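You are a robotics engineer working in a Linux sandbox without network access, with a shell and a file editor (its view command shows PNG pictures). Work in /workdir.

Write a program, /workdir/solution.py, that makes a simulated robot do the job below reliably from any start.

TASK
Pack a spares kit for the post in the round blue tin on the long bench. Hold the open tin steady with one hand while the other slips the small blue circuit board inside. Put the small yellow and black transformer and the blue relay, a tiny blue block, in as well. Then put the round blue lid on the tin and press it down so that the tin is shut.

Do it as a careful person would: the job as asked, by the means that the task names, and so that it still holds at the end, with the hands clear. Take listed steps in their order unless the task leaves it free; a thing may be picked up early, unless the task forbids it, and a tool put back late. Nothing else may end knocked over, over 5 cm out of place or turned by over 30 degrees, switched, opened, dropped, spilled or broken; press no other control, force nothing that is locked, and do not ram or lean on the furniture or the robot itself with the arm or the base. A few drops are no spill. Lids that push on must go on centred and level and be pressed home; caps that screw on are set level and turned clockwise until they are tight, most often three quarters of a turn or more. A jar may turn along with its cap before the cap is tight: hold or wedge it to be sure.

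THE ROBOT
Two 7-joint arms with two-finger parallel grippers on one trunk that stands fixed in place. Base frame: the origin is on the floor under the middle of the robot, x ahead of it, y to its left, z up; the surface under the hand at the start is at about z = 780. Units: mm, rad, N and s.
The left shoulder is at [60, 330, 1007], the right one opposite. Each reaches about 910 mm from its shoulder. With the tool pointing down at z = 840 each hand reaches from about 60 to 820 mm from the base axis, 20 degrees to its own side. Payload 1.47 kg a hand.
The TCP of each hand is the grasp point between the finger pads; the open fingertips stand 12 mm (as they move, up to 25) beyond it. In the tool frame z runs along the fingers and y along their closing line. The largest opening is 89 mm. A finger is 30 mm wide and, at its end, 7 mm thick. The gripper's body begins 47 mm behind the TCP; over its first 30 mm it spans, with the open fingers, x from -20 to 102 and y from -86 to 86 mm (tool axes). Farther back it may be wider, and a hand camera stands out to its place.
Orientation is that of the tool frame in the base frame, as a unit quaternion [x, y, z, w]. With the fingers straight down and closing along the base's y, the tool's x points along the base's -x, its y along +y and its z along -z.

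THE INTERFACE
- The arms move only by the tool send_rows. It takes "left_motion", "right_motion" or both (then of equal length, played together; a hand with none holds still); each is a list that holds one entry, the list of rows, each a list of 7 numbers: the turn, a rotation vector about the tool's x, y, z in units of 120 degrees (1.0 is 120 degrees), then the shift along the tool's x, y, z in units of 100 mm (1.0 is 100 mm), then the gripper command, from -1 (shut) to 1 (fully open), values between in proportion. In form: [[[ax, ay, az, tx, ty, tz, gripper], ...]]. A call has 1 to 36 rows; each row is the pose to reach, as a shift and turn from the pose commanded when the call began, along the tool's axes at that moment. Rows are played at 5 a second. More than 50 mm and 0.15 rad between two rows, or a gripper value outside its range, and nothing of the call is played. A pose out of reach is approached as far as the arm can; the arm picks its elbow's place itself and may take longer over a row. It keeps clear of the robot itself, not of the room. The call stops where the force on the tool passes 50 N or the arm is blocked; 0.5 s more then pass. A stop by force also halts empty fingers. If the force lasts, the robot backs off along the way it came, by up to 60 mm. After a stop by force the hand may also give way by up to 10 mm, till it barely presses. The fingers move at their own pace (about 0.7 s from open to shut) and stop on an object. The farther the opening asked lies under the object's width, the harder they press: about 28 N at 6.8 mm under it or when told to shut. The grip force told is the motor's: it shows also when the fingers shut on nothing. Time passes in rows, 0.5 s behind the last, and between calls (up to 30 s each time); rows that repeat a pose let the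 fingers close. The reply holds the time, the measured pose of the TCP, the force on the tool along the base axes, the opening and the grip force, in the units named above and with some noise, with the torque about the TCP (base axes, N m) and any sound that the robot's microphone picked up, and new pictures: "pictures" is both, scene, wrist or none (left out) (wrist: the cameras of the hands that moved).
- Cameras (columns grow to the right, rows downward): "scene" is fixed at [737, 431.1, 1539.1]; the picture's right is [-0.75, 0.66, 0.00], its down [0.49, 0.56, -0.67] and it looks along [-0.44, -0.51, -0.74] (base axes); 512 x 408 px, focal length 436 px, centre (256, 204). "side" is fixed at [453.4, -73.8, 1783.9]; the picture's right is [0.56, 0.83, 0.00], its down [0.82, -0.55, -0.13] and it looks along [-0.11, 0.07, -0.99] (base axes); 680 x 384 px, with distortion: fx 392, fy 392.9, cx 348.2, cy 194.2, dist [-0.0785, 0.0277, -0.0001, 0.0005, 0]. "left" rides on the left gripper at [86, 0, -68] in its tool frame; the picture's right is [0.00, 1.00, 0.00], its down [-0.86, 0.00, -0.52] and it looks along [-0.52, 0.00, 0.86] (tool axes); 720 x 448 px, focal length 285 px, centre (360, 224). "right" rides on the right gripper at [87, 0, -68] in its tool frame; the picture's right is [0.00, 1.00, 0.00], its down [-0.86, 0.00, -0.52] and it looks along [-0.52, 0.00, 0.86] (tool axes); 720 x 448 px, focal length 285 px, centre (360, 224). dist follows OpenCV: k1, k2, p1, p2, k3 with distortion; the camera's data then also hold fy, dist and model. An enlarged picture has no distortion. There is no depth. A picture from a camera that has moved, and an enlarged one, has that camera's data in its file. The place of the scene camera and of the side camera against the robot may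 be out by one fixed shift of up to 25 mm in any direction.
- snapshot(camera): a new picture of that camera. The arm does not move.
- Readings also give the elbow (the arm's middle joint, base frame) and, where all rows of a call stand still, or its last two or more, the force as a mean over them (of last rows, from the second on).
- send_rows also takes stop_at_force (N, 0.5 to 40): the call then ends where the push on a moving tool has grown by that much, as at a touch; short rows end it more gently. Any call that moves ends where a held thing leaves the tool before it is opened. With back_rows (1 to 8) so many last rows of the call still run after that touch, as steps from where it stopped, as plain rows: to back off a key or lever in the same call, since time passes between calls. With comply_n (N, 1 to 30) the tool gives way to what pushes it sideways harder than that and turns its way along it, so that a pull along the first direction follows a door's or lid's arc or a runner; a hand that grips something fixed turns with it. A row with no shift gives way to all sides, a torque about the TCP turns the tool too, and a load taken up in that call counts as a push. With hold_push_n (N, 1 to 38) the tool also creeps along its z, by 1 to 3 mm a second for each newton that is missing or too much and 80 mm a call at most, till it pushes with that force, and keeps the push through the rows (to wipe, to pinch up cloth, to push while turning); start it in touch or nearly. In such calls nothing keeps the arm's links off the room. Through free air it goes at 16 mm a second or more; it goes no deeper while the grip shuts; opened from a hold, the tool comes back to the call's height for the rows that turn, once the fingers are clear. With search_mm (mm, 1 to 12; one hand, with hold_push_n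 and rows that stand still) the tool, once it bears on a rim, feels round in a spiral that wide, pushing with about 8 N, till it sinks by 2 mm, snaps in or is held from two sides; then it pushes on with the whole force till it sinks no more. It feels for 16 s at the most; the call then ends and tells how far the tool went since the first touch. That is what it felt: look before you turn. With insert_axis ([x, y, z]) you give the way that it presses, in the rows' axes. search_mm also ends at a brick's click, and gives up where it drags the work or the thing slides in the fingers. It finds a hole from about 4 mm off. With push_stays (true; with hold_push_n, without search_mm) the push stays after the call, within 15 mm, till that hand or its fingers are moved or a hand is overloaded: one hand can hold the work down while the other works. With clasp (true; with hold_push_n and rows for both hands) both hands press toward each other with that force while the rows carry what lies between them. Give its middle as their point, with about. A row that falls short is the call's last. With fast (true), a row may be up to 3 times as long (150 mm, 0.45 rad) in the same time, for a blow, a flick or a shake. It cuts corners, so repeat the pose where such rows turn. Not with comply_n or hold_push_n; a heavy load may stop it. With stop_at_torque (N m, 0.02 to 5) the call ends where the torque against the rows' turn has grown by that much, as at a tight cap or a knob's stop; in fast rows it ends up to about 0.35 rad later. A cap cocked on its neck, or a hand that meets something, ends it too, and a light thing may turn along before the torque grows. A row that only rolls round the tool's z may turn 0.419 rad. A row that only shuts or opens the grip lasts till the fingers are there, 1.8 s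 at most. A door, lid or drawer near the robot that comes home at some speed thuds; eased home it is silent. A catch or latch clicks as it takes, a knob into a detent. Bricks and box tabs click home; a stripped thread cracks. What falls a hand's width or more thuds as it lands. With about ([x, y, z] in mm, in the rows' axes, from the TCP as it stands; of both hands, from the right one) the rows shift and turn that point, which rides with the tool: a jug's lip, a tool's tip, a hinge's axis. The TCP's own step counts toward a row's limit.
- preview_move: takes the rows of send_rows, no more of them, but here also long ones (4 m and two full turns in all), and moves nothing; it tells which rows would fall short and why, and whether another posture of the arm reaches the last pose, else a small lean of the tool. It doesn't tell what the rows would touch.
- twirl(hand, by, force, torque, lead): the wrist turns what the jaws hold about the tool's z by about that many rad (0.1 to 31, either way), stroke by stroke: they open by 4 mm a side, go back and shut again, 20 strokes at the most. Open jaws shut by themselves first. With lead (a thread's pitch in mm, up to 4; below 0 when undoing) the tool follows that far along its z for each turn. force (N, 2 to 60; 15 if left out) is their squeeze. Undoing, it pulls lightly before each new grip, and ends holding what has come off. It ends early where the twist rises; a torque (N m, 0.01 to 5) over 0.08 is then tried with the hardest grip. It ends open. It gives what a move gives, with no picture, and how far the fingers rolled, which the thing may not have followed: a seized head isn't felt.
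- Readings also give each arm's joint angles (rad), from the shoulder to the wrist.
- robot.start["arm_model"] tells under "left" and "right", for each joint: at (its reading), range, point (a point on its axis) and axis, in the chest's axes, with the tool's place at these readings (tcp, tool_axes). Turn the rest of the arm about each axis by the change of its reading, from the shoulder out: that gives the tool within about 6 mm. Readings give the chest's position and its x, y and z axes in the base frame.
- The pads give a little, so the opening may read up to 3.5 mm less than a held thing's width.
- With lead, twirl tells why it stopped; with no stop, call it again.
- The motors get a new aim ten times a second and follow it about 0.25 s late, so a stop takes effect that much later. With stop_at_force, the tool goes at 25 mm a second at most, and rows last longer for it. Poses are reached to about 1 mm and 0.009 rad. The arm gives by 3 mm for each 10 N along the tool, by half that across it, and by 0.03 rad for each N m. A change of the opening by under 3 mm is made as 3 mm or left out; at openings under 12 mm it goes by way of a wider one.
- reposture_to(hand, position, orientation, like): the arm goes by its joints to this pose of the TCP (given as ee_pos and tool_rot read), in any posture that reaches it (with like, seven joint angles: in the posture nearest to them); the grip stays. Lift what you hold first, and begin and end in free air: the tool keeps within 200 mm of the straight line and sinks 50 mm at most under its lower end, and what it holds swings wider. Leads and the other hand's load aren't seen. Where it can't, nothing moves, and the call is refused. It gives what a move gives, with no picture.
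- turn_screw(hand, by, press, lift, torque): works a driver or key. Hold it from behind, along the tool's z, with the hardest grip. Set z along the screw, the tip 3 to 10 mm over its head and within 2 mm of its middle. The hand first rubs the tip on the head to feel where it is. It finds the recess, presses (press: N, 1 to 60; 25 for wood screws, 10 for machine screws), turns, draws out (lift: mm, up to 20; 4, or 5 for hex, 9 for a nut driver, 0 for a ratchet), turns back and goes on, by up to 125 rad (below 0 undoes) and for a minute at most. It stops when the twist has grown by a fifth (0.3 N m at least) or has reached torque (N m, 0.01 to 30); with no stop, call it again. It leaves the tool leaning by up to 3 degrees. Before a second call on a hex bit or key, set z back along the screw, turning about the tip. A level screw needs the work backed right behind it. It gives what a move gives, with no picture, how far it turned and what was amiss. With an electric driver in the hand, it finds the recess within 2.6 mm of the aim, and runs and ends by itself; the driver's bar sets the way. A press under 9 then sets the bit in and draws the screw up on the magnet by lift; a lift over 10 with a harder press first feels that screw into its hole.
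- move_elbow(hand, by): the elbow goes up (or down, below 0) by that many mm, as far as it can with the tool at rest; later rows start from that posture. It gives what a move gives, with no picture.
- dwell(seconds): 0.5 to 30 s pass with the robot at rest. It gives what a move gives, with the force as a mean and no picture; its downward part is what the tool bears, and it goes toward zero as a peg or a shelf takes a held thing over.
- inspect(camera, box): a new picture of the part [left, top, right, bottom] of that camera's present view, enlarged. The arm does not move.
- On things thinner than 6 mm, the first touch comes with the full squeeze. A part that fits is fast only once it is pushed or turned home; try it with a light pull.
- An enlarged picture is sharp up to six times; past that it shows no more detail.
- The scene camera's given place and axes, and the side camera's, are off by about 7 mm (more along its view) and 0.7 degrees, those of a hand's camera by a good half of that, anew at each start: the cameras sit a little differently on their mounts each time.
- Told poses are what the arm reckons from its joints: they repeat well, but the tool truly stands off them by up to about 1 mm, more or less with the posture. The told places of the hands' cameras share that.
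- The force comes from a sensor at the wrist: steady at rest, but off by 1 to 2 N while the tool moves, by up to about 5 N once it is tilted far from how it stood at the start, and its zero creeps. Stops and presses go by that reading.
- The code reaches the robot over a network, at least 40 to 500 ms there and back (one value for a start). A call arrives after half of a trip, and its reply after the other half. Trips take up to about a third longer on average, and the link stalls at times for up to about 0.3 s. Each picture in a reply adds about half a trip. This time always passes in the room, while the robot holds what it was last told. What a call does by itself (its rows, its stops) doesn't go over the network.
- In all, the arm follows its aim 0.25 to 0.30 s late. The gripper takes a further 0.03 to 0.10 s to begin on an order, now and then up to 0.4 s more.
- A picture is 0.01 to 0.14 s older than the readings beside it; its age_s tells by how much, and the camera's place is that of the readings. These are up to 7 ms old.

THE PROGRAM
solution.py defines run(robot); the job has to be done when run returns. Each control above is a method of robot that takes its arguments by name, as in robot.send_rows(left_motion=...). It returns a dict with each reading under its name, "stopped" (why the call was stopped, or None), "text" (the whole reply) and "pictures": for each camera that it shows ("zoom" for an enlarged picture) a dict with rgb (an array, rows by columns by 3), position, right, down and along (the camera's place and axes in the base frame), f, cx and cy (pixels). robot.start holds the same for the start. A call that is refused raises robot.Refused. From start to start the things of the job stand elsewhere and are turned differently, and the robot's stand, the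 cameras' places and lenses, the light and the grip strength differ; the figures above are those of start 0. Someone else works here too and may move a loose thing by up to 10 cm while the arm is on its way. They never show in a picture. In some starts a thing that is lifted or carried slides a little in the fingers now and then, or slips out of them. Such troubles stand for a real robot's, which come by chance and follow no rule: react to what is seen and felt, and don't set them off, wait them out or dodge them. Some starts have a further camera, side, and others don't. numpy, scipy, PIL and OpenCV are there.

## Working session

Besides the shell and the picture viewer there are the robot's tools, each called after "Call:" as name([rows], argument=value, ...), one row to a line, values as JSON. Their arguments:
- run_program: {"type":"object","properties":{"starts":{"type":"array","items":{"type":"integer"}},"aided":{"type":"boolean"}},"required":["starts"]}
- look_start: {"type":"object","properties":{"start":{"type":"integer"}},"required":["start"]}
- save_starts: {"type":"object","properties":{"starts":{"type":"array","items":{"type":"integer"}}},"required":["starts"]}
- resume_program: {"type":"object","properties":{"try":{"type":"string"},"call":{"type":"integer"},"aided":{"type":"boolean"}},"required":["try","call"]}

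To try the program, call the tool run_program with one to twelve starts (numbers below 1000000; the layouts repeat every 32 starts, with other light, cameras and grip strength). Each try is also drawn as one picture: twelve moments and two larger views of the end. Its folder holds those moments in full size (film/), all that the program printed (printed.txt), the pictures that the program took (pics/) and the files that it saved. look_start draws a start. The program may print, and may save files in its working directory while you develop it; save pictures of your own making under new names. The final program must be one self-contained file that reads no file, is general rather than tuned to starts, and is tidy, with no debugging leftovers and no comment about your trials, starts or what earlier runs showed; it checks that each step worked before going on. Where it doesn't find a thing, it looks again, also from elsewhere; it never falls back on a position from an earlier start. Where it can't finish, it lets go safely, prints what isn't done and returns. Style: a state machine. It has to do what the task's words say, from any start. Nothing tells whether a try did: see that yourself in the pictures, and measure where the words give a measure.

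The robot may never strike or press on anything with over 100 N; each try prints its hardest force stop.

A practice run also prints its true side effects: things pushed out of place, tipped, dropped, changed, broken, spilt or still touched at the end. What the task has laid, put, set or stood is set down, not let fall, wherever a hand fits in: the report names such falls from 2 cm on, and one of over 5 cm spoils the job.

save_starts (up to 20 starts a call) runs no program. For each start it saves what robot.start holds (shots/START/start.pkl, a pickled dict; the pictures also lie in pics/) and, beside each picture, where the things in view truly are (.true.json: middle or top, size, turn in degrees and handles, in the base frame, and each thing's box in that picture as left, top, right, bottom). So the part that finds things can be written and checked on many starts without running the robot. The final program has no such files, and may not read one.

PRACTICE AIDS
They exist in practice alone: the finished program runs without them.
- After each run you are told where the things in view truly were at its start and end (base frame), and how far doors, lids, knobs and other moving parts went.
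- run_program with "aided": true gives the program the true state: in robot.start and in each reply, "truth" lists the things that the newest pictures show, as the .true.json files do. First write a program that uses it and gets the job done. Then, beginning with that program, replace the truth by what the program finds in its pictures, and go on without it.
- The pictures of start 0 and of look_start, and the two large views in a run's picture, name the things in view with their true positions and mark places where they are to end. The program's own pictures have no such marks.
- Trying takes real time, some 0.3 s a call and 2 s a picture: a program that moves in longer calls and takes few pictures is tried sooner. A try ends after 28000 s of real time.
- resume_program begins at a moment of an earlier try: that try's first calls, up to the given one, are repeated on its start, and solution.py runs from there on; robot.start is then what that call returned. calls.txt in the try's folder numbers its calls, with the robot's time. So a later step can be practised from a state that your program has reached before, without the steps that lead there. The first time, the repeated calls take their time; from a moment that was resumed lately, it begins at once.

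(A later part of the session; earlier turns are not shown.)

```bash
cd /workdir/runs; sed -n '/== pick_lid/,$p' 012_start2/dbg.txt | cut -c1-230; echo; sed -n '/== pick_lid/,$p' 012_start0/dbg.txt | head -75| cut -c1-230
```

```text
== pick_lid lid
107 214.0 send_ l n17 fNone p[ 258.9  499.  1081.3] a[0.1 0.  0.1] F[ 0.   0.2 -0.3] g88.8  
108 217.8 send_ r n11 fNone p[ 420.5 -144.9  970.5] a[27.1 -0.  -0.1] F[-0.4  0.2  0.1] g88.8  
109 217.8 snaps r n0 fNone p[ 420.5 -144.9  970.5] a[27.1 -0.  -0.1] F[-0.4  0.2  0.1] g88.8  
      truth [('timing ', [422.0, -173.0, 790.0], -73.0, 0), ('biscuit', [419.0, -144.0, 822.0], 9.0, 0), ('transfo', [405.0, -94.0, 799.0], -73.0, 0), ('relay', [469.0, -130.0, 794.0], 17.0, 0), ('lid', [400.0, 150.0, 797.0], 180.
       find_tin [ 418.9 -142.6] r97.5 s1.00
110 220.6 send_ r n8 fNone p[397.8 151.6 940.1] a[27.5 -0.1 -0.1] F[-0.5  0.  -0.1] g88.8  
111 220.6 snaps r n0 fNone p[397.8 151.6 940.1] a[27.5 -0.1 -0.1] F[-0.5  0.  -0.1] g88.8  
      truth [('timing ', [422.0, -173.0, 790.0], -73.0, 0), ('biscuit', [419.0, -144.0, 822.0], 9.0, 0), ('transfo', [405.0, -94.0, 799.0], -73.0, 0), ('relay', [469.0, -130.0, 794.0], 17.0, 0), ('lid', [400.0, 150.0, 797.0], 180.
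       trace_lid [397.7 150.9 780. ] [0. 0. 1.] 1.0
       find_lid [397.7 150.9] r101.0 s1.00
112 221.9 send_ r n1 fNone p[398.  150.1 921. ] a[27.7  0.1  0.2] F[-0.4 -0.4 -0.2] g49.9  
113 222.9 send_ r n1 fNone p[397.4 151.  919.6] a[27.7  0.2 -0.2] F[-0.1  0.2  0. ] g49.9  
114 227.4 send_ r n19 f4.0 p[397.6 151.3 826.9] a[27.5  0.2  0.3] F[-0.3 -0.2  0.2] g49.9  
115 229.2 send_ r n3 fNone p[397.6 151.2 827.2] a[27.5  0.2  0.2] F[-1.1 -0.3  1. ] g20.8  
== fit_lid lid
116 231.3 send_ r n7 fNone p[398.4 150.8 952.4] a[27.5  0.1  0.2] F[-0.3 -0.1 -1.3] g20.8  
117 234.8 send_ r n10 fNone p[ 419.5 -140.6  952.3] a[27.7 -0.3 -0.2] F[-0.3  0.1 -1.1] g20.8  
118 234.8 snaps r n0 fNone p[ 419.5 -140.6  952.3] a[27.7 -0.3 -0.2] F[-0.3  0.1 -1.1] g20.8  
      truth [('timing ', [422.0, -173.0, 790.0], -73.0, 0), ('biscuit', [419.0, -144.0, 822.0], 9.0, 0), ('transfo', [405.0, -94.0, 799.0], -73.0, 0), ('relay', [469.0, -130.0, 794.0], 17.0, 0), ('lid', [420.0, -141.0, 921.0], -18
       trace_lid [ 418.9 -140.3  906.1] [0.012 0.016 1.   ] 0.6722222222222223
119 237.0 send_ r n5 f4.0 p[ 425.  -155.   934.6] a[27.5  1.   6.5] F[-0.4 -0.3 -1.5] g20.8  
120 237.9 send_ r n1 fNone p[ 424.4 -154.4  935.6] a[27.6  1.1  6.5] F[-0.3 -0.1 -1.4] g20.8  
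121 239.7 send_ r n1 fNone p[ 423.8 -155.7  934.8] a[27.7  0.5  6. ] F[-0.4  0.  -1.6] g20.8  
122 242.1 send_ r n8 f4.0 p[ 424.2 -154.5  915.5] a[27.1  0.5  6.5] F[-0.3 -0.4 -1.5] g20.8  
123 244.0 send_ r n6 f10.0 p[ 419.3 -143.9  915.2] a[27.6  0.9  6.1] F[-0.3 -0.4 -1.3] g20.8  
124 246.4 send_ r n8 f10.0 p[ 417.7 -140.5  903.4] a[27.7  0.7  0.6] F[-0.5 -0.1 -1.2] g20.8  
125 248.6 send_ r n12 f4.0 p[ 417.6 -140.3  899.3] a[27.7  0.6  0.2] F[-0.4  0.   0.4] g20.8  stopped in row 8 (right hand): the force on the tool changed by as much as was asked; the commanded pose now lies on the row's line, as 
126 249.6 send_ r n1 fNone p[ 416.9 -140.5  900. ] a[27.7  0.6  0.2] F[ 0.4  0.4 -1.4] g20.8  
127 251.3 send_ r n3 fNone p[ 417.  -140.5  900.1] a[27.7  0.6  0.2] F[-0.3 -0.1  0. ] g44.8  
== press_lid lid
128 252.5 send_ r n2 fNone p[ 417.  -141.2  923.4] a[27.7  0.8  0.3] F[-0.1 -0.1 -0.2] g44.8  
129 254.2 send_ r n3 fNone p[ 417.  -141.2  923.2] a[27.5  0.7  0.2] F[-0.2 -0.2 -0.1] g0.0  
130 255.2 send_ r n1 fNone p[ 417.7 -139.6  922.1] a[27.5  0.2  0.3] F[-0.2 -0.1 -0.2] g0.0  
131 256.1 send_ r n1 fNone p[ 416.9 -138.5  923.1] a[27.5  0.2 -0.3] F[-0.4 -0.1 -0.2] g0.0  
132 257.4 dwell r n0 fNone p[ 417.1 -138.8  923.2] a[27.5  0.2 -0.3] F[-0.3 -0.2 -0.1] g0.0  
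133 258.6 send_ r n2 f4.0 p[ 418.  -139.9  916.6] a[27.7 -0.3 -0.2] F[-0.4 -0.3  0. ] g0.0  
134 261.0 send_ r n12 f3.0 p[ 418.  -138.5  910.7] a[27.7 -0.3  0.3] F[-0.6 -0.3  0.5] g0.0  stopped in row 9 (right hand): the force on the tool changed by as much as was asked; the commanded pose now lies on the row's line, as f
135 262.2 dwell r n0 fNone p[ 417.4 -139.1  910.6] a[27.7 -0.3  0.3] F[-0.2 -0.2  0.2] g0.0 snap 
136 263.1 send_ r n1 f20.0 p[ 417.5 -138.9  910.6] a[27.7 -0.2  0.3] F[-1.  -0.6  2.6] g0.0  
137 264.4 dwell r n0 fNone p[ 417.5 -138.9  910.6] a[27.7 -0.2  0.2] F[-0.7 -0.3  2.6] g0.0  
138 265.3 send_ r n1 f20.0 p[ 417.5 -138.9  910.5] a[27.7 -0.2  0.3] F[-3.  -1.9  7.2] g0.0  
139 266.6 dwell r n0 fNone p[ 417.6 -138.9  910.5] a[27.7 -0.2  0.3] F[-2.8 -1.9  7.1] g0.0  
140 267.5 send_ r n1 f20.0 p[ 417.6 -138.9  910.5] a[27.7 -0.2  0.3] F[-4.  -2.7  9.7] g0.0  
141 268.7 dwell r n0 fNone p[ 417.6 -138.8  910.5] a[27.7 -0.2  0.3] F[-3.6 -2.6  9.5] g0.0  
142 269.7 send_ r n1 f20.0 p[ 418.  -138.5  910.5] a[27.7 -0.1  0.2] F[-3.8 -3.3 12.6] g0.0  
143 270.9 dwell r n0 fNone p[ 418.2 -138.5  910.5] a[27.7 -0.1  0.2] F[-3.  -3.  12.4] g0.0  
144 271.9 send_ r n1 f20.0 p[ 418.2 -138.4  910.5] a[27.7 -0.1  0.2] F[-4.4 -3.5 15.2] g0.0  
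145 273.1 dwell r n0 fNone p[ 418.3 -138.4  910.5] a[27.7 -0.1  0.2] F[-4.1 -3.1 15.1] g0.0  
146 274.9 send_ r n5 fNone p[ 417.7 -138.9  915.6] a[27.5 -0.3  0.3] F[ 0.1 -0.4  0. ] g0.0  
== check_lid lid
147 275.9 send_ r n1 fNone p[ 417.9 -139.   919.6] a[27.5 -0.2  0.3] F[-0.3 -0.3 -0.3] g0.0  
148 277.2 send_ r n3 fNone p[ 417.  -139.8 1000.7] a[27.5  0.2 -0.1] F[-0.4 -0.2 -0.2] g88.8  
149 277.2 snaps r n0 fNone p[ 417.  -139.8 1000.7] a[27.5  0.2 -0.1] F[-0.4 -0.2 -0.2] g88.8  
      truth [('timing ', [422.0, -169.0, 790.0], -73.0, 0), ('biscuit', [419.0, -140.0, 822.0], 9.0, 0), ('transfo', [406.0, -89.0, 799.0], -74.0, 0), ('relay', [469.0, -126.0, 794.0], 17.0, 0), ('lid', [419.0, -140.0, 869.0], -18
       trace_lid [ 418.  -138.8  853. ] [-0.002  0.008  1.   ] 0.8888888888888888
== finish lid
150 281.4 send_ r n11 fNone p[ 260.1 -499.  1080.5] a[-0.1  0.1 -0.3] F[-0.1 -0.3 -0.1] g88.8  

== pick_lid lid
106 188.4 send_ r n11 fNone p[ 259.  -499.9 1079.6] a[ 0.   0.3 -0.2] F[0.1 0.1 0. ] g88.8  
107 192.3 send_ l n16 fNone p[ 354.9 -101.1  968.6] a[-55.5  -0.2   0.1] F[ 0.1 -0.2  0.1] g88.8  
108 192.3 snaps l n0 fNone p[ 354.9 -101.1  968.6] a[-55.5  -0.2   0.1] F[ 0.1 -0.2  0.1] g88.8  
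      truth [('timing ', [365.0, -75.0, 790.0], -105.0, 0), ('biscuit', [355.0, -101.0, 822.0], 87.0, 0), ('transfo', [345.0, -149.0, 799.0], -103.0, 0), ('relay', [301.0, -88.0, 794.0], 168.0, 0), ('lid', [400.0, 150.0, 797.0], 1
       find_tin [ 355.3 -101.6] r97.6 s0.94
109 194.7 send_ l n7 fNone p[400.2 153.1 939.8] a[-55.5   0.2  -0.1] F[0.2 0.2 0.1] g88.8  
110 194.7 snaps l n0 fNone p[400.2 153.1 939.8] a[-55.5   0.2  -0.1] F[0.2 0.2 0.1] g88.8  
      truth [('timing ', [365.0, -75.0, 790.0], -105.0, 0), ('biscuit', [355.0, -101.0, 822.0], 87.0, 0), ('transfo', [345.0, -149.0, 799.0], -103.0, 0), ('relay', [301.0, -88.0, 794.0], 168.0, 0), ('lid', [400.0, 150.0, 797.0], 1
       trace_lid [400.5 148.6 780. ] [0. 0. 1.] 0.6611111111111111
       find_lid [400.5 148.6] r101.0 s0.66
111 195.7 send_ l n1 fNone p[400.5 148.1 920. ] a[-55.5   0.1  -0.1] F[-0.2 -0.1  0.4] g50.0  
112 200.2 send_ l n19 f4.0 p[400.6 148.8 827.3] a[-55.5  -0.2   0.3] F[0.3 0.2 0.4] g50.0  
113 201.8 send_ l n3 fNone p[400.4 148.8 827.1] a[-55.5  -0.2   0.3] F[-0.6  0.2  0.7] g21.3  
== fit_lid lid
114 203.8 send_ l n7 fNone p[401.  149.1 951.7] a[-55.5  -0.2   0.3] F[ 0.   0.  -1.2] g21.3  
115 206.3 send_ l n9 fNone p[ 354.1 -101.5  952.5] a[-55.9  -0.2  -0.1] F[-0.2  0.2 -1.3] g21.3  
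116 206.3 snaps l n0 fNone p[ 354.1 -101.5  952.5] a[-55.9  -0.2  -0.1] F[-0.2  0.2 -1.3] g21.3  
      truth [('timing ', [365.0, -75.0, 790.0], -105.0, 0), ('biscuit', [355.0, -101.0, 822.0], 87.0, 0), ('transfo', [345.0, -149.0, 799.0], -103.0, 0), ('relay', [301.0, -88.0, 794.0], 168.0, 0), ('lid', [353.0, -101.0, 922.0], 
       trace_lid [ 352.6 -100.9  907.1] [ 0.015 -0.007  1.   ] 0.7111111111111111
117 208.1 send_ l n5 f4.0 p[ 345.5 -109.4  934.9] a[-55.5   0.7   6.3] F[ 0.2  0.1 -0.7] g21.3  
118 209.0 send_ l n1 fNone p[ 346.5 -108.2  934.4] a[-55.5   0.7   6.2] F[ 0.2  0.2 -0.9] g21.3  
119 209.8 send_ l n1 fNone p[ 345.7 -108.8  935. ] a[-55.9   0.6   6.5] F[ 0.3  0.6 -0.7] g21.3  
120 212.1 send_ l n8 f4.0 p[ 346.3 -108.6  915. ] a[-55.8   0.6   6.4] F[ 0.3  0.2 -1.1] g21.3  
121 213.9 send_ l n6 f10.0 p[ 355.2 -102.5  915. ] a[-55.7   0.7   6.3] F[-1.3 -1.  -1. ] g21.3  
122 216.1 send_ l n8 f10.0 p[359.8 -99.1 902. ] a[-55.5   0.3   0.6] F[ 0.   0.3 -1.2] g21.3  
123 218.1 send_ l n12 f4.0 p[359.7 -99.7 899.4] a[-55.5   0.4   0.3] F[-0.2  0.5  1. ] g21.3  stopped in row 7 (left hand): the force on the tool changed by as much as was asked; the commanded pose now lies on the row's line, as f
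124 218.9 send_ l n1 fNone p[359.7 -99.6 899.8] a[-55.5   0.4   0.1] F[-0.1  0.3 -1. ] g21.3  
125 220.6 send_ l n3 fNone p[359.7 -99.6 899.9] a[-55.5   0.4   0.1] F[-0.3  0.   0.4] g44.8  
== press_lid lid
126 221.6 send_ l n2 fNone p[359.  -99.8 923.5] a[-55.5   0.5   0.1] F[ 0.1 -0.2  0.4] g44.8  
127 223.2 send_ l n3 fNone p[359.  -99.3 922.8] a[-55.5   0.4   0.1] F[0.  0.1 0.1] g0.0  
128 224.1 send_ l n1 fNone p[359.  -99.3 922.8] a[-55.5   0.4   0.1] F[-0.2  0.2  0. ] g0.0  
129 224.9 send_ l n1 fNone p[358.9 -99.6 923. ] a[-55.5  -0.2   0. ] F[0.  0.1 0.2] g0.0  
130 226.0 dwell l n0 fNone p[358.8 -99.5 923. ] a[-55.5  -0.2   0. ] F[0.1 0.1 0.1] g0.0  
131 227.1 send_ l n2 f4.0 p[358.4 -99.  916.3] a[-55.5  -0.2   0. ] F[-0.2  0.1  0.3] g0.0  
132 229.3 send_ l n12 f3.0 p[358.9 -99.7 910.2] a[-55.5  -0.2   0. ] F[0.  0.  1.1] g0.0  stopped in row 8 (left hand): the force on the tool changed by as much as was asked; the commanded pose now lies on the row's line, as far a
133 230.4 dwell l n0 fNone p[358.9 -99.7 910.2] a[-55.5  -0.2   0. ] F[-0.2 -0.3  0.9] g0.0  
134 231.2 send_ l n1 f20.0 p[359.1 -99.8 910.1] a[-55.5  -0.    0. ] F[-0.7  0.7  4. ] g0.0  
135 232.3 dwell l n0 fNone p[359.2 -99.9 910.1] a[-55.5  -0.    0. ] F[-0.5  0.7  3.9] g0.0  
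136 233.2 send_ l n1 f20.0 p[359.2 -99.8 910. ] a[-55.5   0.1   0.1] F[0.  0.  5.1] g0.0  
137 234.3 dwell l n0 fNone p[359.1 -99.8 910. ] a[-55.5   0.1   0.1] F[-0.1  0.2  5. ] g0.0  
138 235.1 send_ l n1 f20.0 p[359.2 -99.8 909. ] a[-55.5  -0.1  -0.1] F[-1.2  2.3  6.4] g0.0 snap 
139 236.2 dwell l n0 fNone p[359.3 -99.8 909. ] a[-55.5  -0.1  -0.1] F[-1.2  2.2  6.3] g0.0  
140 237.1 send_ l n1 f20.0 p[359.2 -99.8 908.9] a[-55.5   0.1   0.1] F[-0.8  1.7  8.8] g0.0  
141 238.2 dwell l n0 fNone p[359.2 -99.8 908.9] a[-55.5   0.1   0.1] F[-0.8  1.6  8.8] g0.0  
142 239.0 send_ l n1 f20.0 p[359.2 -99.8 908.9] a[-55.5   0.1   0.1] F[-1.2  2.5 10.6] g0.0  
143 240.1 dwell l n0 fNone p[359.3 -99.8 908.9] a[-55.5   0.1   0.1] F[-1.3  2.4 10.4] g0.0  
144 240.9 send_ l n1 f20.0 p[359.3 -99.8 908.9] a[-55.5   0.1   0.1] F[-1.8  3.2 12.4] g0.0  
145 242.0 dwell l n0 fNone p[359.3 -99.9 908.9] a[-55.5   0.1   0.1] F[-1.8  3.2 12.3] g0.0  
146 242.9 send_ l n1 f20.0 p[359.3 -99.9 908.9] a[-55.5   0.1  -0.1] F[-2.7  4.7 15.8] g0.0  
147 244.0 dwell l n0 fNone p[ 359.3 -100.   908.9] a[-55.5   0.1   0.1] F[-2.8  4.6 15.9] g0.0  
148 245.6 send_ l n5 fNone p[358.7 -99.3 911.7] a[-55.5  -0.1  -0.1] F[0.3 0.1 0.1] g0.0  
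== check_lid lid
149 246.4 send_ l n1 fNone p[358.8 -99.1 921. ] a[-55.5  -0.1  -0.1] F[0.  0.1 0.1] g0.0  
150 247.5 send_ l n2 fNone p[ 358.3  -99.3 1000.2] a[-55.9   0.1   0.1] F[-0.2  0.3  0.2] g88.8  
151 247.5 snaps l n0 fNone p[ 358.3  -99.3 1000.2] a[-55.9   0.1   0.1] F[-0.2  0.3  0.2] g88.8  
      truth [('timing ', [370.0, -73.0, 790.0], -106.0, 0), ('biscuit', [360.0, -99.0, 822.0], 86.0, 0), ('transfo', [349.0, -147.0, 799.0], -103.0, 0), ('relay', [306.0, -85.0, 794.0], 167.0, 0), ('lid', [360.0, -99.0, 868.0], -1
       trace_lid [360.9 -99.1 852.9] [0.043 0.046 0.998] 0.7
!! SETBACK it does not sit level on the tin
== recover lid
152 252.3 send_ l n16 fNone p[ 259.4  499.3 1078.7] a[-0.2 -0.1 -0. ] F[ 0.   0.  -0.2] g88.8  
153 257.0 send_ l n20 fNone p[ 394.4  207.8 1114.1] a[-148.4   -0.1   -0.1] F[0.1 0.2 0.1] g88.8  
154 259.2 send_ l n4 fNone p[ 421.   151.8 1119.5] a[-178.4    0.1    0.3] F[0.1 0.  0.1] g88.8  
155 259.2 snaps l n0 fNone p[ 421.   151.8 1119.5] a[-178.4    0.1    0.3] F[0.1 0.  0.1] g88.8  
      truth [('timing ', [370.0, -73.0, 790.0], -106.0, 0), ('biscuit', [360.0, -99.0, 822.0], 86.0, 0), ('transfo', [349.0, -147.0, 799.0], -103.0, 0), ('relay', [306.0, -85.0, 794.0], 167.0, 0), ('lid', [360.0, -99.0, 868.0], -1
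       trace_lid [ 371.2 -179.8  780. ] [0. 0. 1.] 0.24444444444444444
156 264.1 send_ l n20 fNone p[ 292.   430.9 1089.1] a[-35.7   0.3   0.2] F[0.  0.  0.2] g88.8  
157 265.7 send_ l n5 fNone p[ 259.3  499.7 1079.8] a[-0.1 -0.1 -0. ] F[-0.2 -0.1  0.2] g88.8  
158 270.4 send_ r n20 fNone p[ 387.5 -219.6 1113.3] a[142.9  -0.    0. ] F[0.1 0.2 0. ] g88.8  
159 272.0 send_ r n5 fNone p[ 420.2 -149.7 1119.3] a[178.6   0.1   0.1] F[-0.2 -0.1  0. ] g88.8  
160 272.0 snaps r n0 fNone p[ 420.2 -149.7 1119.3] a[178.6   0.1   0.1] F[-0.2 -0.1  0. ] g88.8  
      truth [('timing ', [370.0, -73.0, 790.0], -106.0, 0), ('biscuit', [360.0, -99.0, 822.0], 86.0, 0), ('transfo', [349.0, -147.0, 799.0], -103.0, 0), ('relay', [306.0, -85.0, 794.0], 167.0, 0), ('lid', [360.0, -99.0, 868.0], -1
       trace_lid [376.5 -65.5 780. ] [0. 0. 1.] 0.2388888888888889
       find_part pot [ 400.5 -343.3] yaw7 m0.76 s1.00 size[ 76.  76. 100.]
```

```bash
cd /workdir/runs; sed -n '/== plan_board/,$p' 012_start1/dbg.txt | head -150| cut -c1-260
```

```text
== plan_board board
       plan_hold right [ 327.  -140.7  868. ] [-3.9  0.   0. ] op30.0 w5.0 sc34.0 awkFalse
       plan_grasp left [616.8  30.9 802.3] [348.   0.   0.] op80.0 w60.0 sc15.9 awkFalse
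       plan_hold left [340.   49.9 868. ] [176.1   0.    0. ] op30.0 w5.0 sc34.0 awkFalse
       plan_grasp right [616.8  30.9 802.3] [348.   0.   0.] op80.0 w60.0 sc15.6 awkFalse
== hold_tin board
 31 52.8 send_ r n7 fNone p[333.1 -46.5 968.4] a[46.5  0.  -0.5] F[0.1 0.1 0.2] g88.8  
 32 52.8 snaps r n0 fNone p[333.1 -46.5 968.4] a[46.5  0.  -0.5] F[0.1 0.1 0.2] g88.8  
      truth [('timing ', [617.0, 31.0, 786.0], 169.0, 0), ('biscuit', [335.0, -46.0, 822.0], 106.0, 0), ('transfo', [640.0, 122.0, 795.0], 173.0, 0), ('relay', [539.0, -128.0, 790.0], 33.0, 0), ('lid', [400.0, 250.0, 797.0], 180.0, 0)]
       find_tin [335.1 -45.9] r97.5 s0.97
 33 52.8 snaps r n0 fNone p[333.1 -46.5 968.4] a[46.5  0.  -0.5] F[0.1 0.1 0.2] g88.8  
      truth [('timing ', [617.0, 31.0, 786.0], 169.0, 0), ('biscuit', [335.0, -46.0, 822.0], 106.0, 0), ('transfo', [640.0, 122.0, 795.0], 173.0, 0), ('relay', [539.0, -128.0, 790.0], 33.0, 0), ('lid', [400.0, 250.0, 797.0], 180.0, 0)]
       find_tin [335.2 -46. ] r97.5 s0.99
       find_part pot [ 401.1 -243.1] yaw27 m0.67 s0.84 size[ 76.  76. 100.]
       find_part board [ 157.2 -411.3] yaw2 m0.26 s0.63 size[100.  60.  12.]
       find_part transformer [ 501.8 -521. ] yaw151 m0.30 s0.97 size[42. 34. 30.]
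       find_part relay [ 537. -130.] yaw30 m0.93 s1.00 size[28. 16. 20.]
       plan_hold right [ 328.7 -141.2  868. ] [-3.9  0.   0. ] op30.0 w5.0 sc34.0 awkFalse
 34 55.7 send_ r n7 fNone p[ 329.  -141.6  920.4] a[-4.  -0.2  0.2] F[ 0.1 -0.1  0.3] g30.0  
 35 56.5 send_ r n1 fNone p[ 328.4 -140.5  919.3] a[-3.9  0.2 -0.2] F[ 0.2 -0.1  0.1] g30.0  
 36 57.4 send_ r n1 fNone p[ 328.5 -142.   920.4] a[-3.9 -0.2  0.1] F[ 0.  -0.3  0.1] g30.0  
 37 60.4 send_ r n11 f4.0 p[ 328.9 -141.2  868.2] a[-3.9 -0.2  0.1] F[ 0.2 -0.2  0. ] g30.0  
 38 62.1 send_ r n3 fNone p[ 328.8 -141.3  868. ] a[-4.  -0.2  0.1] F[ 0.4 -0.6  0.3] g4.8  
== pick_part board
 39 66.0 send_ l n16 fNone p[616.8  30.1 918.4] a[-12.1  -0.2   0.3] F[0.6 0.2 0.1] g88.8  
 40 66.0 snaps l n0 fNone p[616.8  30.1 918.4] a[-12.1  -0.2   0.3] F[0.6 0.2 0.1] g88.8  
      truth [('timing ', [617.0, 31.0, 786.0], 169.0, 0), ('biscuit', [340.0, -47.0, 822.0], 102.0, 0), ('transfo', [640.0, 122.0, 795.0], 173.0, 0), ('relay', [539.0, -128.0, 790.0], 33.0, 0), ('lid', [400.0, 250.0, 797.0], 180.0, 0)]
       find_part pot [ 397.7 -241.6] yaw358 m0.40 s0.44 size[ 76.  76. 100.]
       find_part board [616.3  30.7] yaw170 m0.75 s1.00 size[100.  60.  12.]
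       find_part transformer [638.9 120.2] yaw172 m0.76 s1.00 size[42. 34. 30.]
       find_part relay [ 535.3 -129. ] yaw32 m0.92 s1.00 size[28. 16. 20.]
       plan_grasp left [616.3  30.7 802.3] [349.5   0.    0. ] op80.0 w60.0 sc15.8 awkFalse
 41 67.9 send_ l n1 fNone p[615.9  31.3 920. ] a[-10.6   0.2   0. ] F[ 0.4  0.  -0.3] g79.9  
 42 68.8 send_ l n1 fNone p[616.5  30.6 920.1] a[-10.6   0.2   0. ] F[0.1 0.  0. ] g79.9  
 43 73.5 send_ l n20 f4.0 p[615.9  30.8 821.1] a[-10.6  -0.2  -0.4] F[ 0.3 -0.2  0.2] g79.9  
 44 75.0 send_ l n4 f4.0 p[616.1  30.6 803.2] a[-10.4   0.1   0.1] F[0.2 0.2 0.1] g79.9  
 45 77.0 send_ l n3 fNone p[617.6  29.2 807.9] a[-10.6   0.1   0.4] F[ 0.7 -0.7  6.2] g7.0  
!! SETBACK the fingers shut to 7 mm
== recover board
 46 78.9 send_ l n3 fNone p[617.4  29.2 808.2] a[-10.6   0.1   0.4] F[ 0.3 -0.2  0.7] g16.3  
 47 80.8 send_ l n6 fNone p[616.5  30.4 914.5] a[-10.6   0.1   0.4] F[ 0.1  0.1 -0.6] g16.3  
 48 85.5 send_ l n16 fNone p[ 260.2  499.5 1080.3] a[-0.  -0.2 -0.1] F[ 0.2  0.1 -0.3] g88.8  
 49 87.2 send_ r n3 fNone p[ 328.7 -141.3  868. ] a[-3.9 -0.2 -0. ] F[ 0.1 -0.2  0.4] g30.0  
 50 88.5 send_ r n3 fNone p[ 328.4 -141.3  920.2] a[-3.9 -0.2  0.1] F[-0.1  0.  -0.1] g30.0  
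 51 91.1 send_ r n10 fNone p[ 258.1 -499.8 1080.4] a[-0.2  0.2 -0.1] F[ 0.3 -0.1  0.4] g88.8  
 52 96.6 send_ l n20 fNone p[ 387.9  220.7 1112.2] a[-142.7   -0.1   -0.1] F[-0.1 -0.2 -0.4] g88.8  
 53 98.3 send_ l n5 fNone p[ 420.1  150.2 1119.7] a[-178.7   -0.     0. ] F[ 0.6  0.2 -0.4] g88.8  
 54 98.3 snaps l n0 fNone p[ 420.1  150.2 1119.7] a[-178.7   -0.     0. ] F[ 0.6  0.2 -0.4] g88.8  
      truth [('timing ', [623.0, 55.0, 786.0], 169.0, 0), ('biscuit', [340.0, -47.0, 822.0], 102.0, 0), ('transfo', [640.0, 122.0, 795.0], 173.0, 0), ('relay', [539.0, -128.0, 790.0], 33.0, 0), ('lid', [400.0, 250.0, 797.0], 180.0, 0)]
       find_tin [339.3 -49.3] r96.7 s0.58
       trace_lid [400.6 248.2 780. ] [0. 0. 1.] 0.8555555555555555
       find_lid [400.6 248.2] r101.0 s0.86
       find_part pot [ 400.1 -242.5] yaw356 m0.46 s0.57 size[ 76.  76. 100.]
       find_part board [625.1  52.4] yaw170 m0.57 s1.00 size[100.  60.  12.]
       find_part transformer [640.4 120.3] yaw175 m0.76 s1.00 size[42. 34. 30.]
       find_part relay [ 536.  -130.9] yaw24 m0.78 s1.00 size[28. 16. 20.]
 55 103.5 send_ l n20 fNone p[ 284.7  440.6 1086.2] a[-29.5   0.3  -0.1] F[ 0.2 -0.1 -0.4] g88.8  
 56 105.8 send_ l n4 fNone p[ 260.5  499.3 1080.7] a[-0.1 -0.1 -0. ] F[ 0.1  0.  -0.1] g88.8  
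 57 109.7 send_ r n12 fNone p[339.1 -49.7 970.5] a[45.   0.  -0.3] F[ 0.  -0.3  0.2] g88.8  
 58 109.7 snaps r n0 fNone p[339.1 -49.7 970.5] a[45.   0.  -0.3] F[ 0.  -0.3  0.2] g88.8  
      truth [('timing ', [623.0, 55.0, 786.0], 169.0, 0), ('biscuit', [340.0, -47.0, 822.0], 102.0, 0), ('transfo', [640.0, 122.0, 795.0], 173.0, 0), ('relay', [539.0, -128.0, 790.0], 33.0, 0), ('lid', [400.0, 250.0, 797.0], 180.0, 0)]
       find_tin [340.  -47.4] r97.6 s0.98
== choose board
== plan_board board
       plan_hold right [ 333.2 -142.7  868. ] [-4.1  0.   0. ] op30.0 w5.0 sc34.0 awkFalse
       plan_grasp left [632.   51.2 802.3] [349.5   0.    0. ] op69.0 w60.0 sc4.9 awkFalse
       plan_hold left [346.8  47.8 868. ] [175.9   0.    0. ] op30.0 w5.0 sc34.0 awkFalse
       plan_grasp right [632.   51.2 802.3] [349.5   0.    0. ] op69.0 w60.0 sc4.6 awkFalse
== hold_tin board
 59 111.8 send_ r n1 fNone p[339.9 -46.2 969.6] a[45.5 -0.   0.3] F[0.1 0.1 0.2] g88.8  
 60 111.8 snaps r n0 fNone p[339.9 -46.2 969.6] a[45.5 -0.   0.3] F[0.1 0.1 0.2] g88.8  
      truth [('timing ', [623.0, 55.0, 786.0], 169.0, 0), ('biscuit', [340.0, -47.0, 822.0], 102.0, 0), ('transfo', [640.0, 122.0, 795.0], 173.0, 0), ('relay', [539.0, -128.0, 790.0], 33.0, 0), ('lid', [400.0, 250.0, 797.0], 180.0, 0)]
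       find_tin [340.  -47.3] r97.5 s0.98
 61 111.8 snaps r n0 fNone p[339.9 -46.2 969.6] a[45.5 -0.   0.3] F[0.1 0.1 0.2] g88.8  
      truth [('timing ', [623.0, 55.0, 786.0], 169.0, 0), ('biscuit', [340.0, -47.0, 822.0], 102.0, 0), ('transfo', [640.0, 122.0, 795.0], 173.0, 0), ('relay', [539.0, -128.0, 790.0], 33.0, 0), ('lid', [400.0, 250.0, 797.0], 180.0, 0)]
       find_tin [340.1 -47.3] r97.5 s0.98
       find_part pot [ 401.7 -243.5] yaw34 m0.64 s0.80 size[ 76.  76. 100.]
       find_part board [ 160.  -411.4] yaw2 m0.24 s0.60 size[100.  60.  12.]
       find_part transformer [ 496.3 -489.7] yaw150 m0.32 s1.00 size[42. 34. 30.]
       find_part relay [ 537.  -129.9] yaw32 m0.93 s1.00 size[28. 16. 20.]
       plan_hold right [ 333.3 -142.6  868. ] [-4.1  0.   0. ] op30.0 w5.0 sc34.0 awkFalse
 62 114.6 send_ r n7 fNone p[ 333.4 -142.7  920.3] a[-4.1 -0.   0.3] F[ 0.  -0.2  0. ] g29.6  
 63 115.5 send_ r n1 fNone p[ 333.5 -142.1  919.2] a[-4.   0.1 -0.5] F[0.1 0.  0.3] g29.6  
 64 116.3 send_ r n1 fNone p[ 332.7 -143.2  920. ] a[-4.  -0.   0.2] F[ 0.1 -0.2  0.1] g29.6  
 65 119.2 send_ r n11 f4.0 p[ 333.3 -142.3  868.1] a[-4.  -0.   0.2] F[0.1 0.  0.2] g29.6  
 66 120.9 send_ r n3 fNone p[ 333.2 -142.3  867.7] a[-4.  -0.5 -0.2] F[-0.1 -0.2  0.4] g3.0  
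== pick_part board
 67 125.6 send_ l n16 fNone p[633.2  53.8 919.5] a[-10.2  -0.    0.2] F[ 0.1  0.  -0.2] g88.8  
 68 125.6 snaps l n0 fNone p[633.2  53.8 919.5] a[-10.2  -0.    0.2] F[ 0.1  0.  -0.2] g88.8  
      truth [('timing ', [623.0, 55.0, 786.0], 169.0, 0), ('biscuit', [346.0, -49.0, 823.0], 99.0, 0), ('transfo', [640.0, 122.0, 795.0], 173.0, 0), ('relay', [539.0, -128.0, 790.0], 33.0, 0), ('lid', [400.0, 250.0, 797.0], 180.0, 0)]
       find_part pot [ 407.6 -227. ] yaw19 m0.35 s0.45 size[ 76.  76. 100.]
       find_part board [622.4  54.6] yaw170 m0.74 s1.00 size[100.  60.  12.]
       find_part transformer [640.6 120.2] yaw172 m0.73 s1.00 size[42. 34. 30.]
       find_part relay [ 534.7 -129.8] yaw34 m0.91 s1.00 size[28. 16. 20.]
       plan_grasp left [622.4  54.6 802.3] [349.5   0.    0. ] op69.0 w60.0 sc3.9 awkFalse
 69 128.3 send_ l n1 fNone p[622.1  53.8 919.1] a[-10.7  -0.1   0.2] F[ 0.1 -0.2 -0.5] g68.8  
 70 129.2 send_ l n1 fNone p[622.7  54.9 920.4] a[-10.7  -0.1  -0.5] F[ 0.2 -0.1 -0.6] g68.8  
 71 130.1 send_ l n1 fNone p[622.3  54.5 920.4] a[-10.2   0.2  -0.1] F[ 0.1 -0.2 -0.2] g68.8  
 72 134.8 send_ l n20 f4.0 p[622.   54.6 821.4] a[-10.7  -0.1   0.2] F[-0.1 -0.3 -0.5] g68.8  
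 73 136.3 send_ l n4 f4.0 p[622.8  55.3 801.6] a[-10.2   0.2  -0.1] F[ 0.1  0.  -0.3] g68.8  
 74 138.3 send_ l n3 fNone p[624.4  53.4 807.8] a[-10.3   0.3   0.1] F[ 0.1 -0.6  7.6] g6.7  
!! SETBACK the fingers shut to 7 mm
== recover board
 75 140.3 send_ l n3 fNone p[624.3  53.3 808.1] a[-10.2   0.3   0.1] F[ 0.1 -0.1  0.1] g15.2  
 76 142.2 send_ l n6 fNone p[623.5  55.3 914. ] a[-10.2   0.3   0.1] F[ 0.  -0.2 -0.8] g15.2  
 77 145.8 send_ l n15 fNone p[ 260.8  501.4 1079.8] a[-0.  -0.3 -0.2] F[ 0.3  0.1 -0.2] g88.8  
 78 147.3 send_ r n3 fNone p[ 333.3 -142.4  868.1] a[-4.  -0.5 -0.2] F[0.1 0.3 0. ] g30.0  
 79 148.6 send_ r n3 fNone p[ 333.2 -142.5  920.4] a[-4.  -0.3 -0.1] F[0.2 0.1 0.3] g30.0  
 80 152.1 send_ r n10 fNone p[ 258.9 -499.5 1080. ] a[-0.2  0.1  0. ] F[-0.1  0.5  0.1] g88.4  
 81 156.8 send_ l n20 fNone p[ 388.7  219.6 1113. ] a[-143.    -0.3   -0.3] F[ 0.4  0.1 -0.7] g88.8  
 82 158.5 send_ l n5 fNone p[ 419.9  150.8 1119.4] a[-178.3    0.2    0.2] F[ 0.   0.2 -0.5] g88.8  
 83 158.5 snaps l n0 fNone p[ 419.9  150.8 1119.4] a[-178.3    0.2    0.2] F[ 0.   0.2 -0.5] g88.8  
      truth [('timing ', [629.0, 78.0, 786.0], 170.0, 0), ('biscuit', [346.0, -49.0, 822.0], 99.0, 0), ('transfo', [641.0, 124.0, 795.0], 170.0, 0), ('relay', [539.0, -128.0, 790.0], 33.0, 0), ('lid', [400.0, 250.0, 797.0], 180.0, 0)]
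       find_tin [344.9 -51.2] r96.7 s0.54
       trace_lid [400.6 248.  780. ] [0. 0. 1.] 0.8666666666666667
       find_lid [400.6 248. ] r101.0 s0.87
       find_part pot [ 399.2 -241.2] yaw36 m0.45 s0.56 size[ 76.  76. 100.]
       find_part board [626.6  76.5] yaw170 m0.61 s1.00 size[100.  60.  12.]
       find_part transformer [641.7 123.2] yaw176 m0.64 s0.95 size[42. 34. 30.]
       find_part relay [ 535.6 -131.5] yaw26 m0.80 s1.00 size[28. 16. 20.]
 84 163.6 send_ l n20 fNone p[ 286.6  441.4 1085.9] a[-29.8   0.4   0.3] F[ 0.1 -0.2 -0.2] g88.8  
 85 165.1 send_ l n4 fNone p[ 260.2  500.1 1080.1] a[ 0.3 -0.  -0.3] F[ 0.   0.  -0.5] g88.8  
 86 169.0 send_ r n12 fNone p[344.1 -51.8 970.1] a[44.5  0.2 -0.1] F[-0.2  0.4  0.2] g88.4  
 87 169.0 snaps r n0 fNone p[344.1 -51.8 970.1] a[44.5  0.2 -0.1] F[-0.2  0.4  0.2] g88.4  
      truth [('timing ', [629.0, 78.0, 786.0], 170.0, 0), ('biscuit', [346.0, -49.0, 822.0], 99.0, 0), ('transfo', [641.0, 124.0, 795.0], 170.0, 0), ('relay', [539.0, -128.0, 790.0], 33.0, 0), ('lid', [400.0, 250.0, 797.0], 180.0, 0)]
       find_tin [345.8 -48.9] r97.4 s0.98
== choose board
== plan_board board
       plan_hold right [ 338.7 -144.1  868. ] [-4.2  0.   0. ] op30.0 w5.0 sc34.0 awkFalse
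       plan_grasp left [590.7  83.1 806.6] [349.5  24.    0. ] op80.0 w60.0 sc-9.3 awkTrue
       plan_hold left [352.8  46.3 868. ] [175.8   0.    0. ] op30.0 w5.0 sc34.0 awkFalse
       plan_grasp right [590.7  83.1 806.6] [349.5  24.    0. ] op80.0 w60.0 sc-9.6 awkTrue
== pick_part board
 88 173.3 send_ r n12 fNone p[ 259.5 -499.1 1080.1] a[-0.1 -0.2 -0. ] F[ 0.3  0.3 -0.1] g88.4  
 89 176.8 send_ l n14 fNone p[588.2  82.1 917. ] a[-11.   23.4   0.5] F[ 0.  -0.1 -0.3] g88.8  
 90 176.8 snaps l n0 fNone p[588.2  82.1 917. ] a[-11.   23.4   0.5] F[ 0.  -0.1 -0.3] g88.8  
      truth [('timing ', [629.0, 78.0, 786.0], 170.0, 0), ('biscuit', [346.0, -49.0, 822.0], 99.0, 0), ('transfo', [641.0, 124.0, 795.0], 170.0, 0), ('relay', [539.0, -128.0, 790.0], 33.0, 0), ('lid', [400.0, 250.0, 797.0], 180.0, 0)]
       find_part board [627.9  76.6] yaw170 m0.77 s1.00 size[100.  60.  12.]
       find_part transformer [638.2 122.5] yaw170 m0.63 s0.94 size[42. 34. 30.]
       find_part relay [ 534.5 -129.6] yaw34 m0.93 s1.00 size[28. 16. 20.]
       plan_grasp left [592.   83.3 806.6] [349.5  24.    0. ] op80.0 w60.0 sc-16.2 awkTrue
 91 178.7 send_ l n1 fNone p[591.8  82.9 920.6] a[-10.6  24.5  -0.3] F[ 0.3  0.  -0.5] g79.9  
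 92 179.6 send_ l n1 fNone p[591.8  83.3 920.3] a[-10.2  24.1  -0.1] F[ 0.1 -0.1 -0.5] g79.9  
 93 180.4 send_ l n1 fNone p[591.8  83.2 919.1] a[-10.7  24.    0. ] F[ 0.1  0.  -0.8] g79.9  
 94 185.1 send_ l n20 f4.0 p[592.1  83.8 821.8] a[-10.7  24.    0. ] F[ 0.3  0.  -0.4] g79.9  
 95 186.3 send_ l n3 f4.0 p[591.6  83.9 816.3] a[-10.2  24.    0.1] F[ 0.3  0.1 -0.3] g79.9  stopped in row 3 (left hand): the force on the tool changed by as much as was asked; the commanded pose now lies on the row's line, as far along as the tool got
!! SETBACK a finger met something on the way down
== recover board
 96 188.2 send_ l n6 fNone p[592.2  83.5 920.7] a[-10.2  24.    0.1] F[ 0.2  0.  -0.5] g79.9  
 97 191.8 send_ l n14 fNone p[ 261.   500.2 1080.2] a[-0.3 -0.2 -0. ] F[ 0.2 -0.2 -0.4] g88.8  
```

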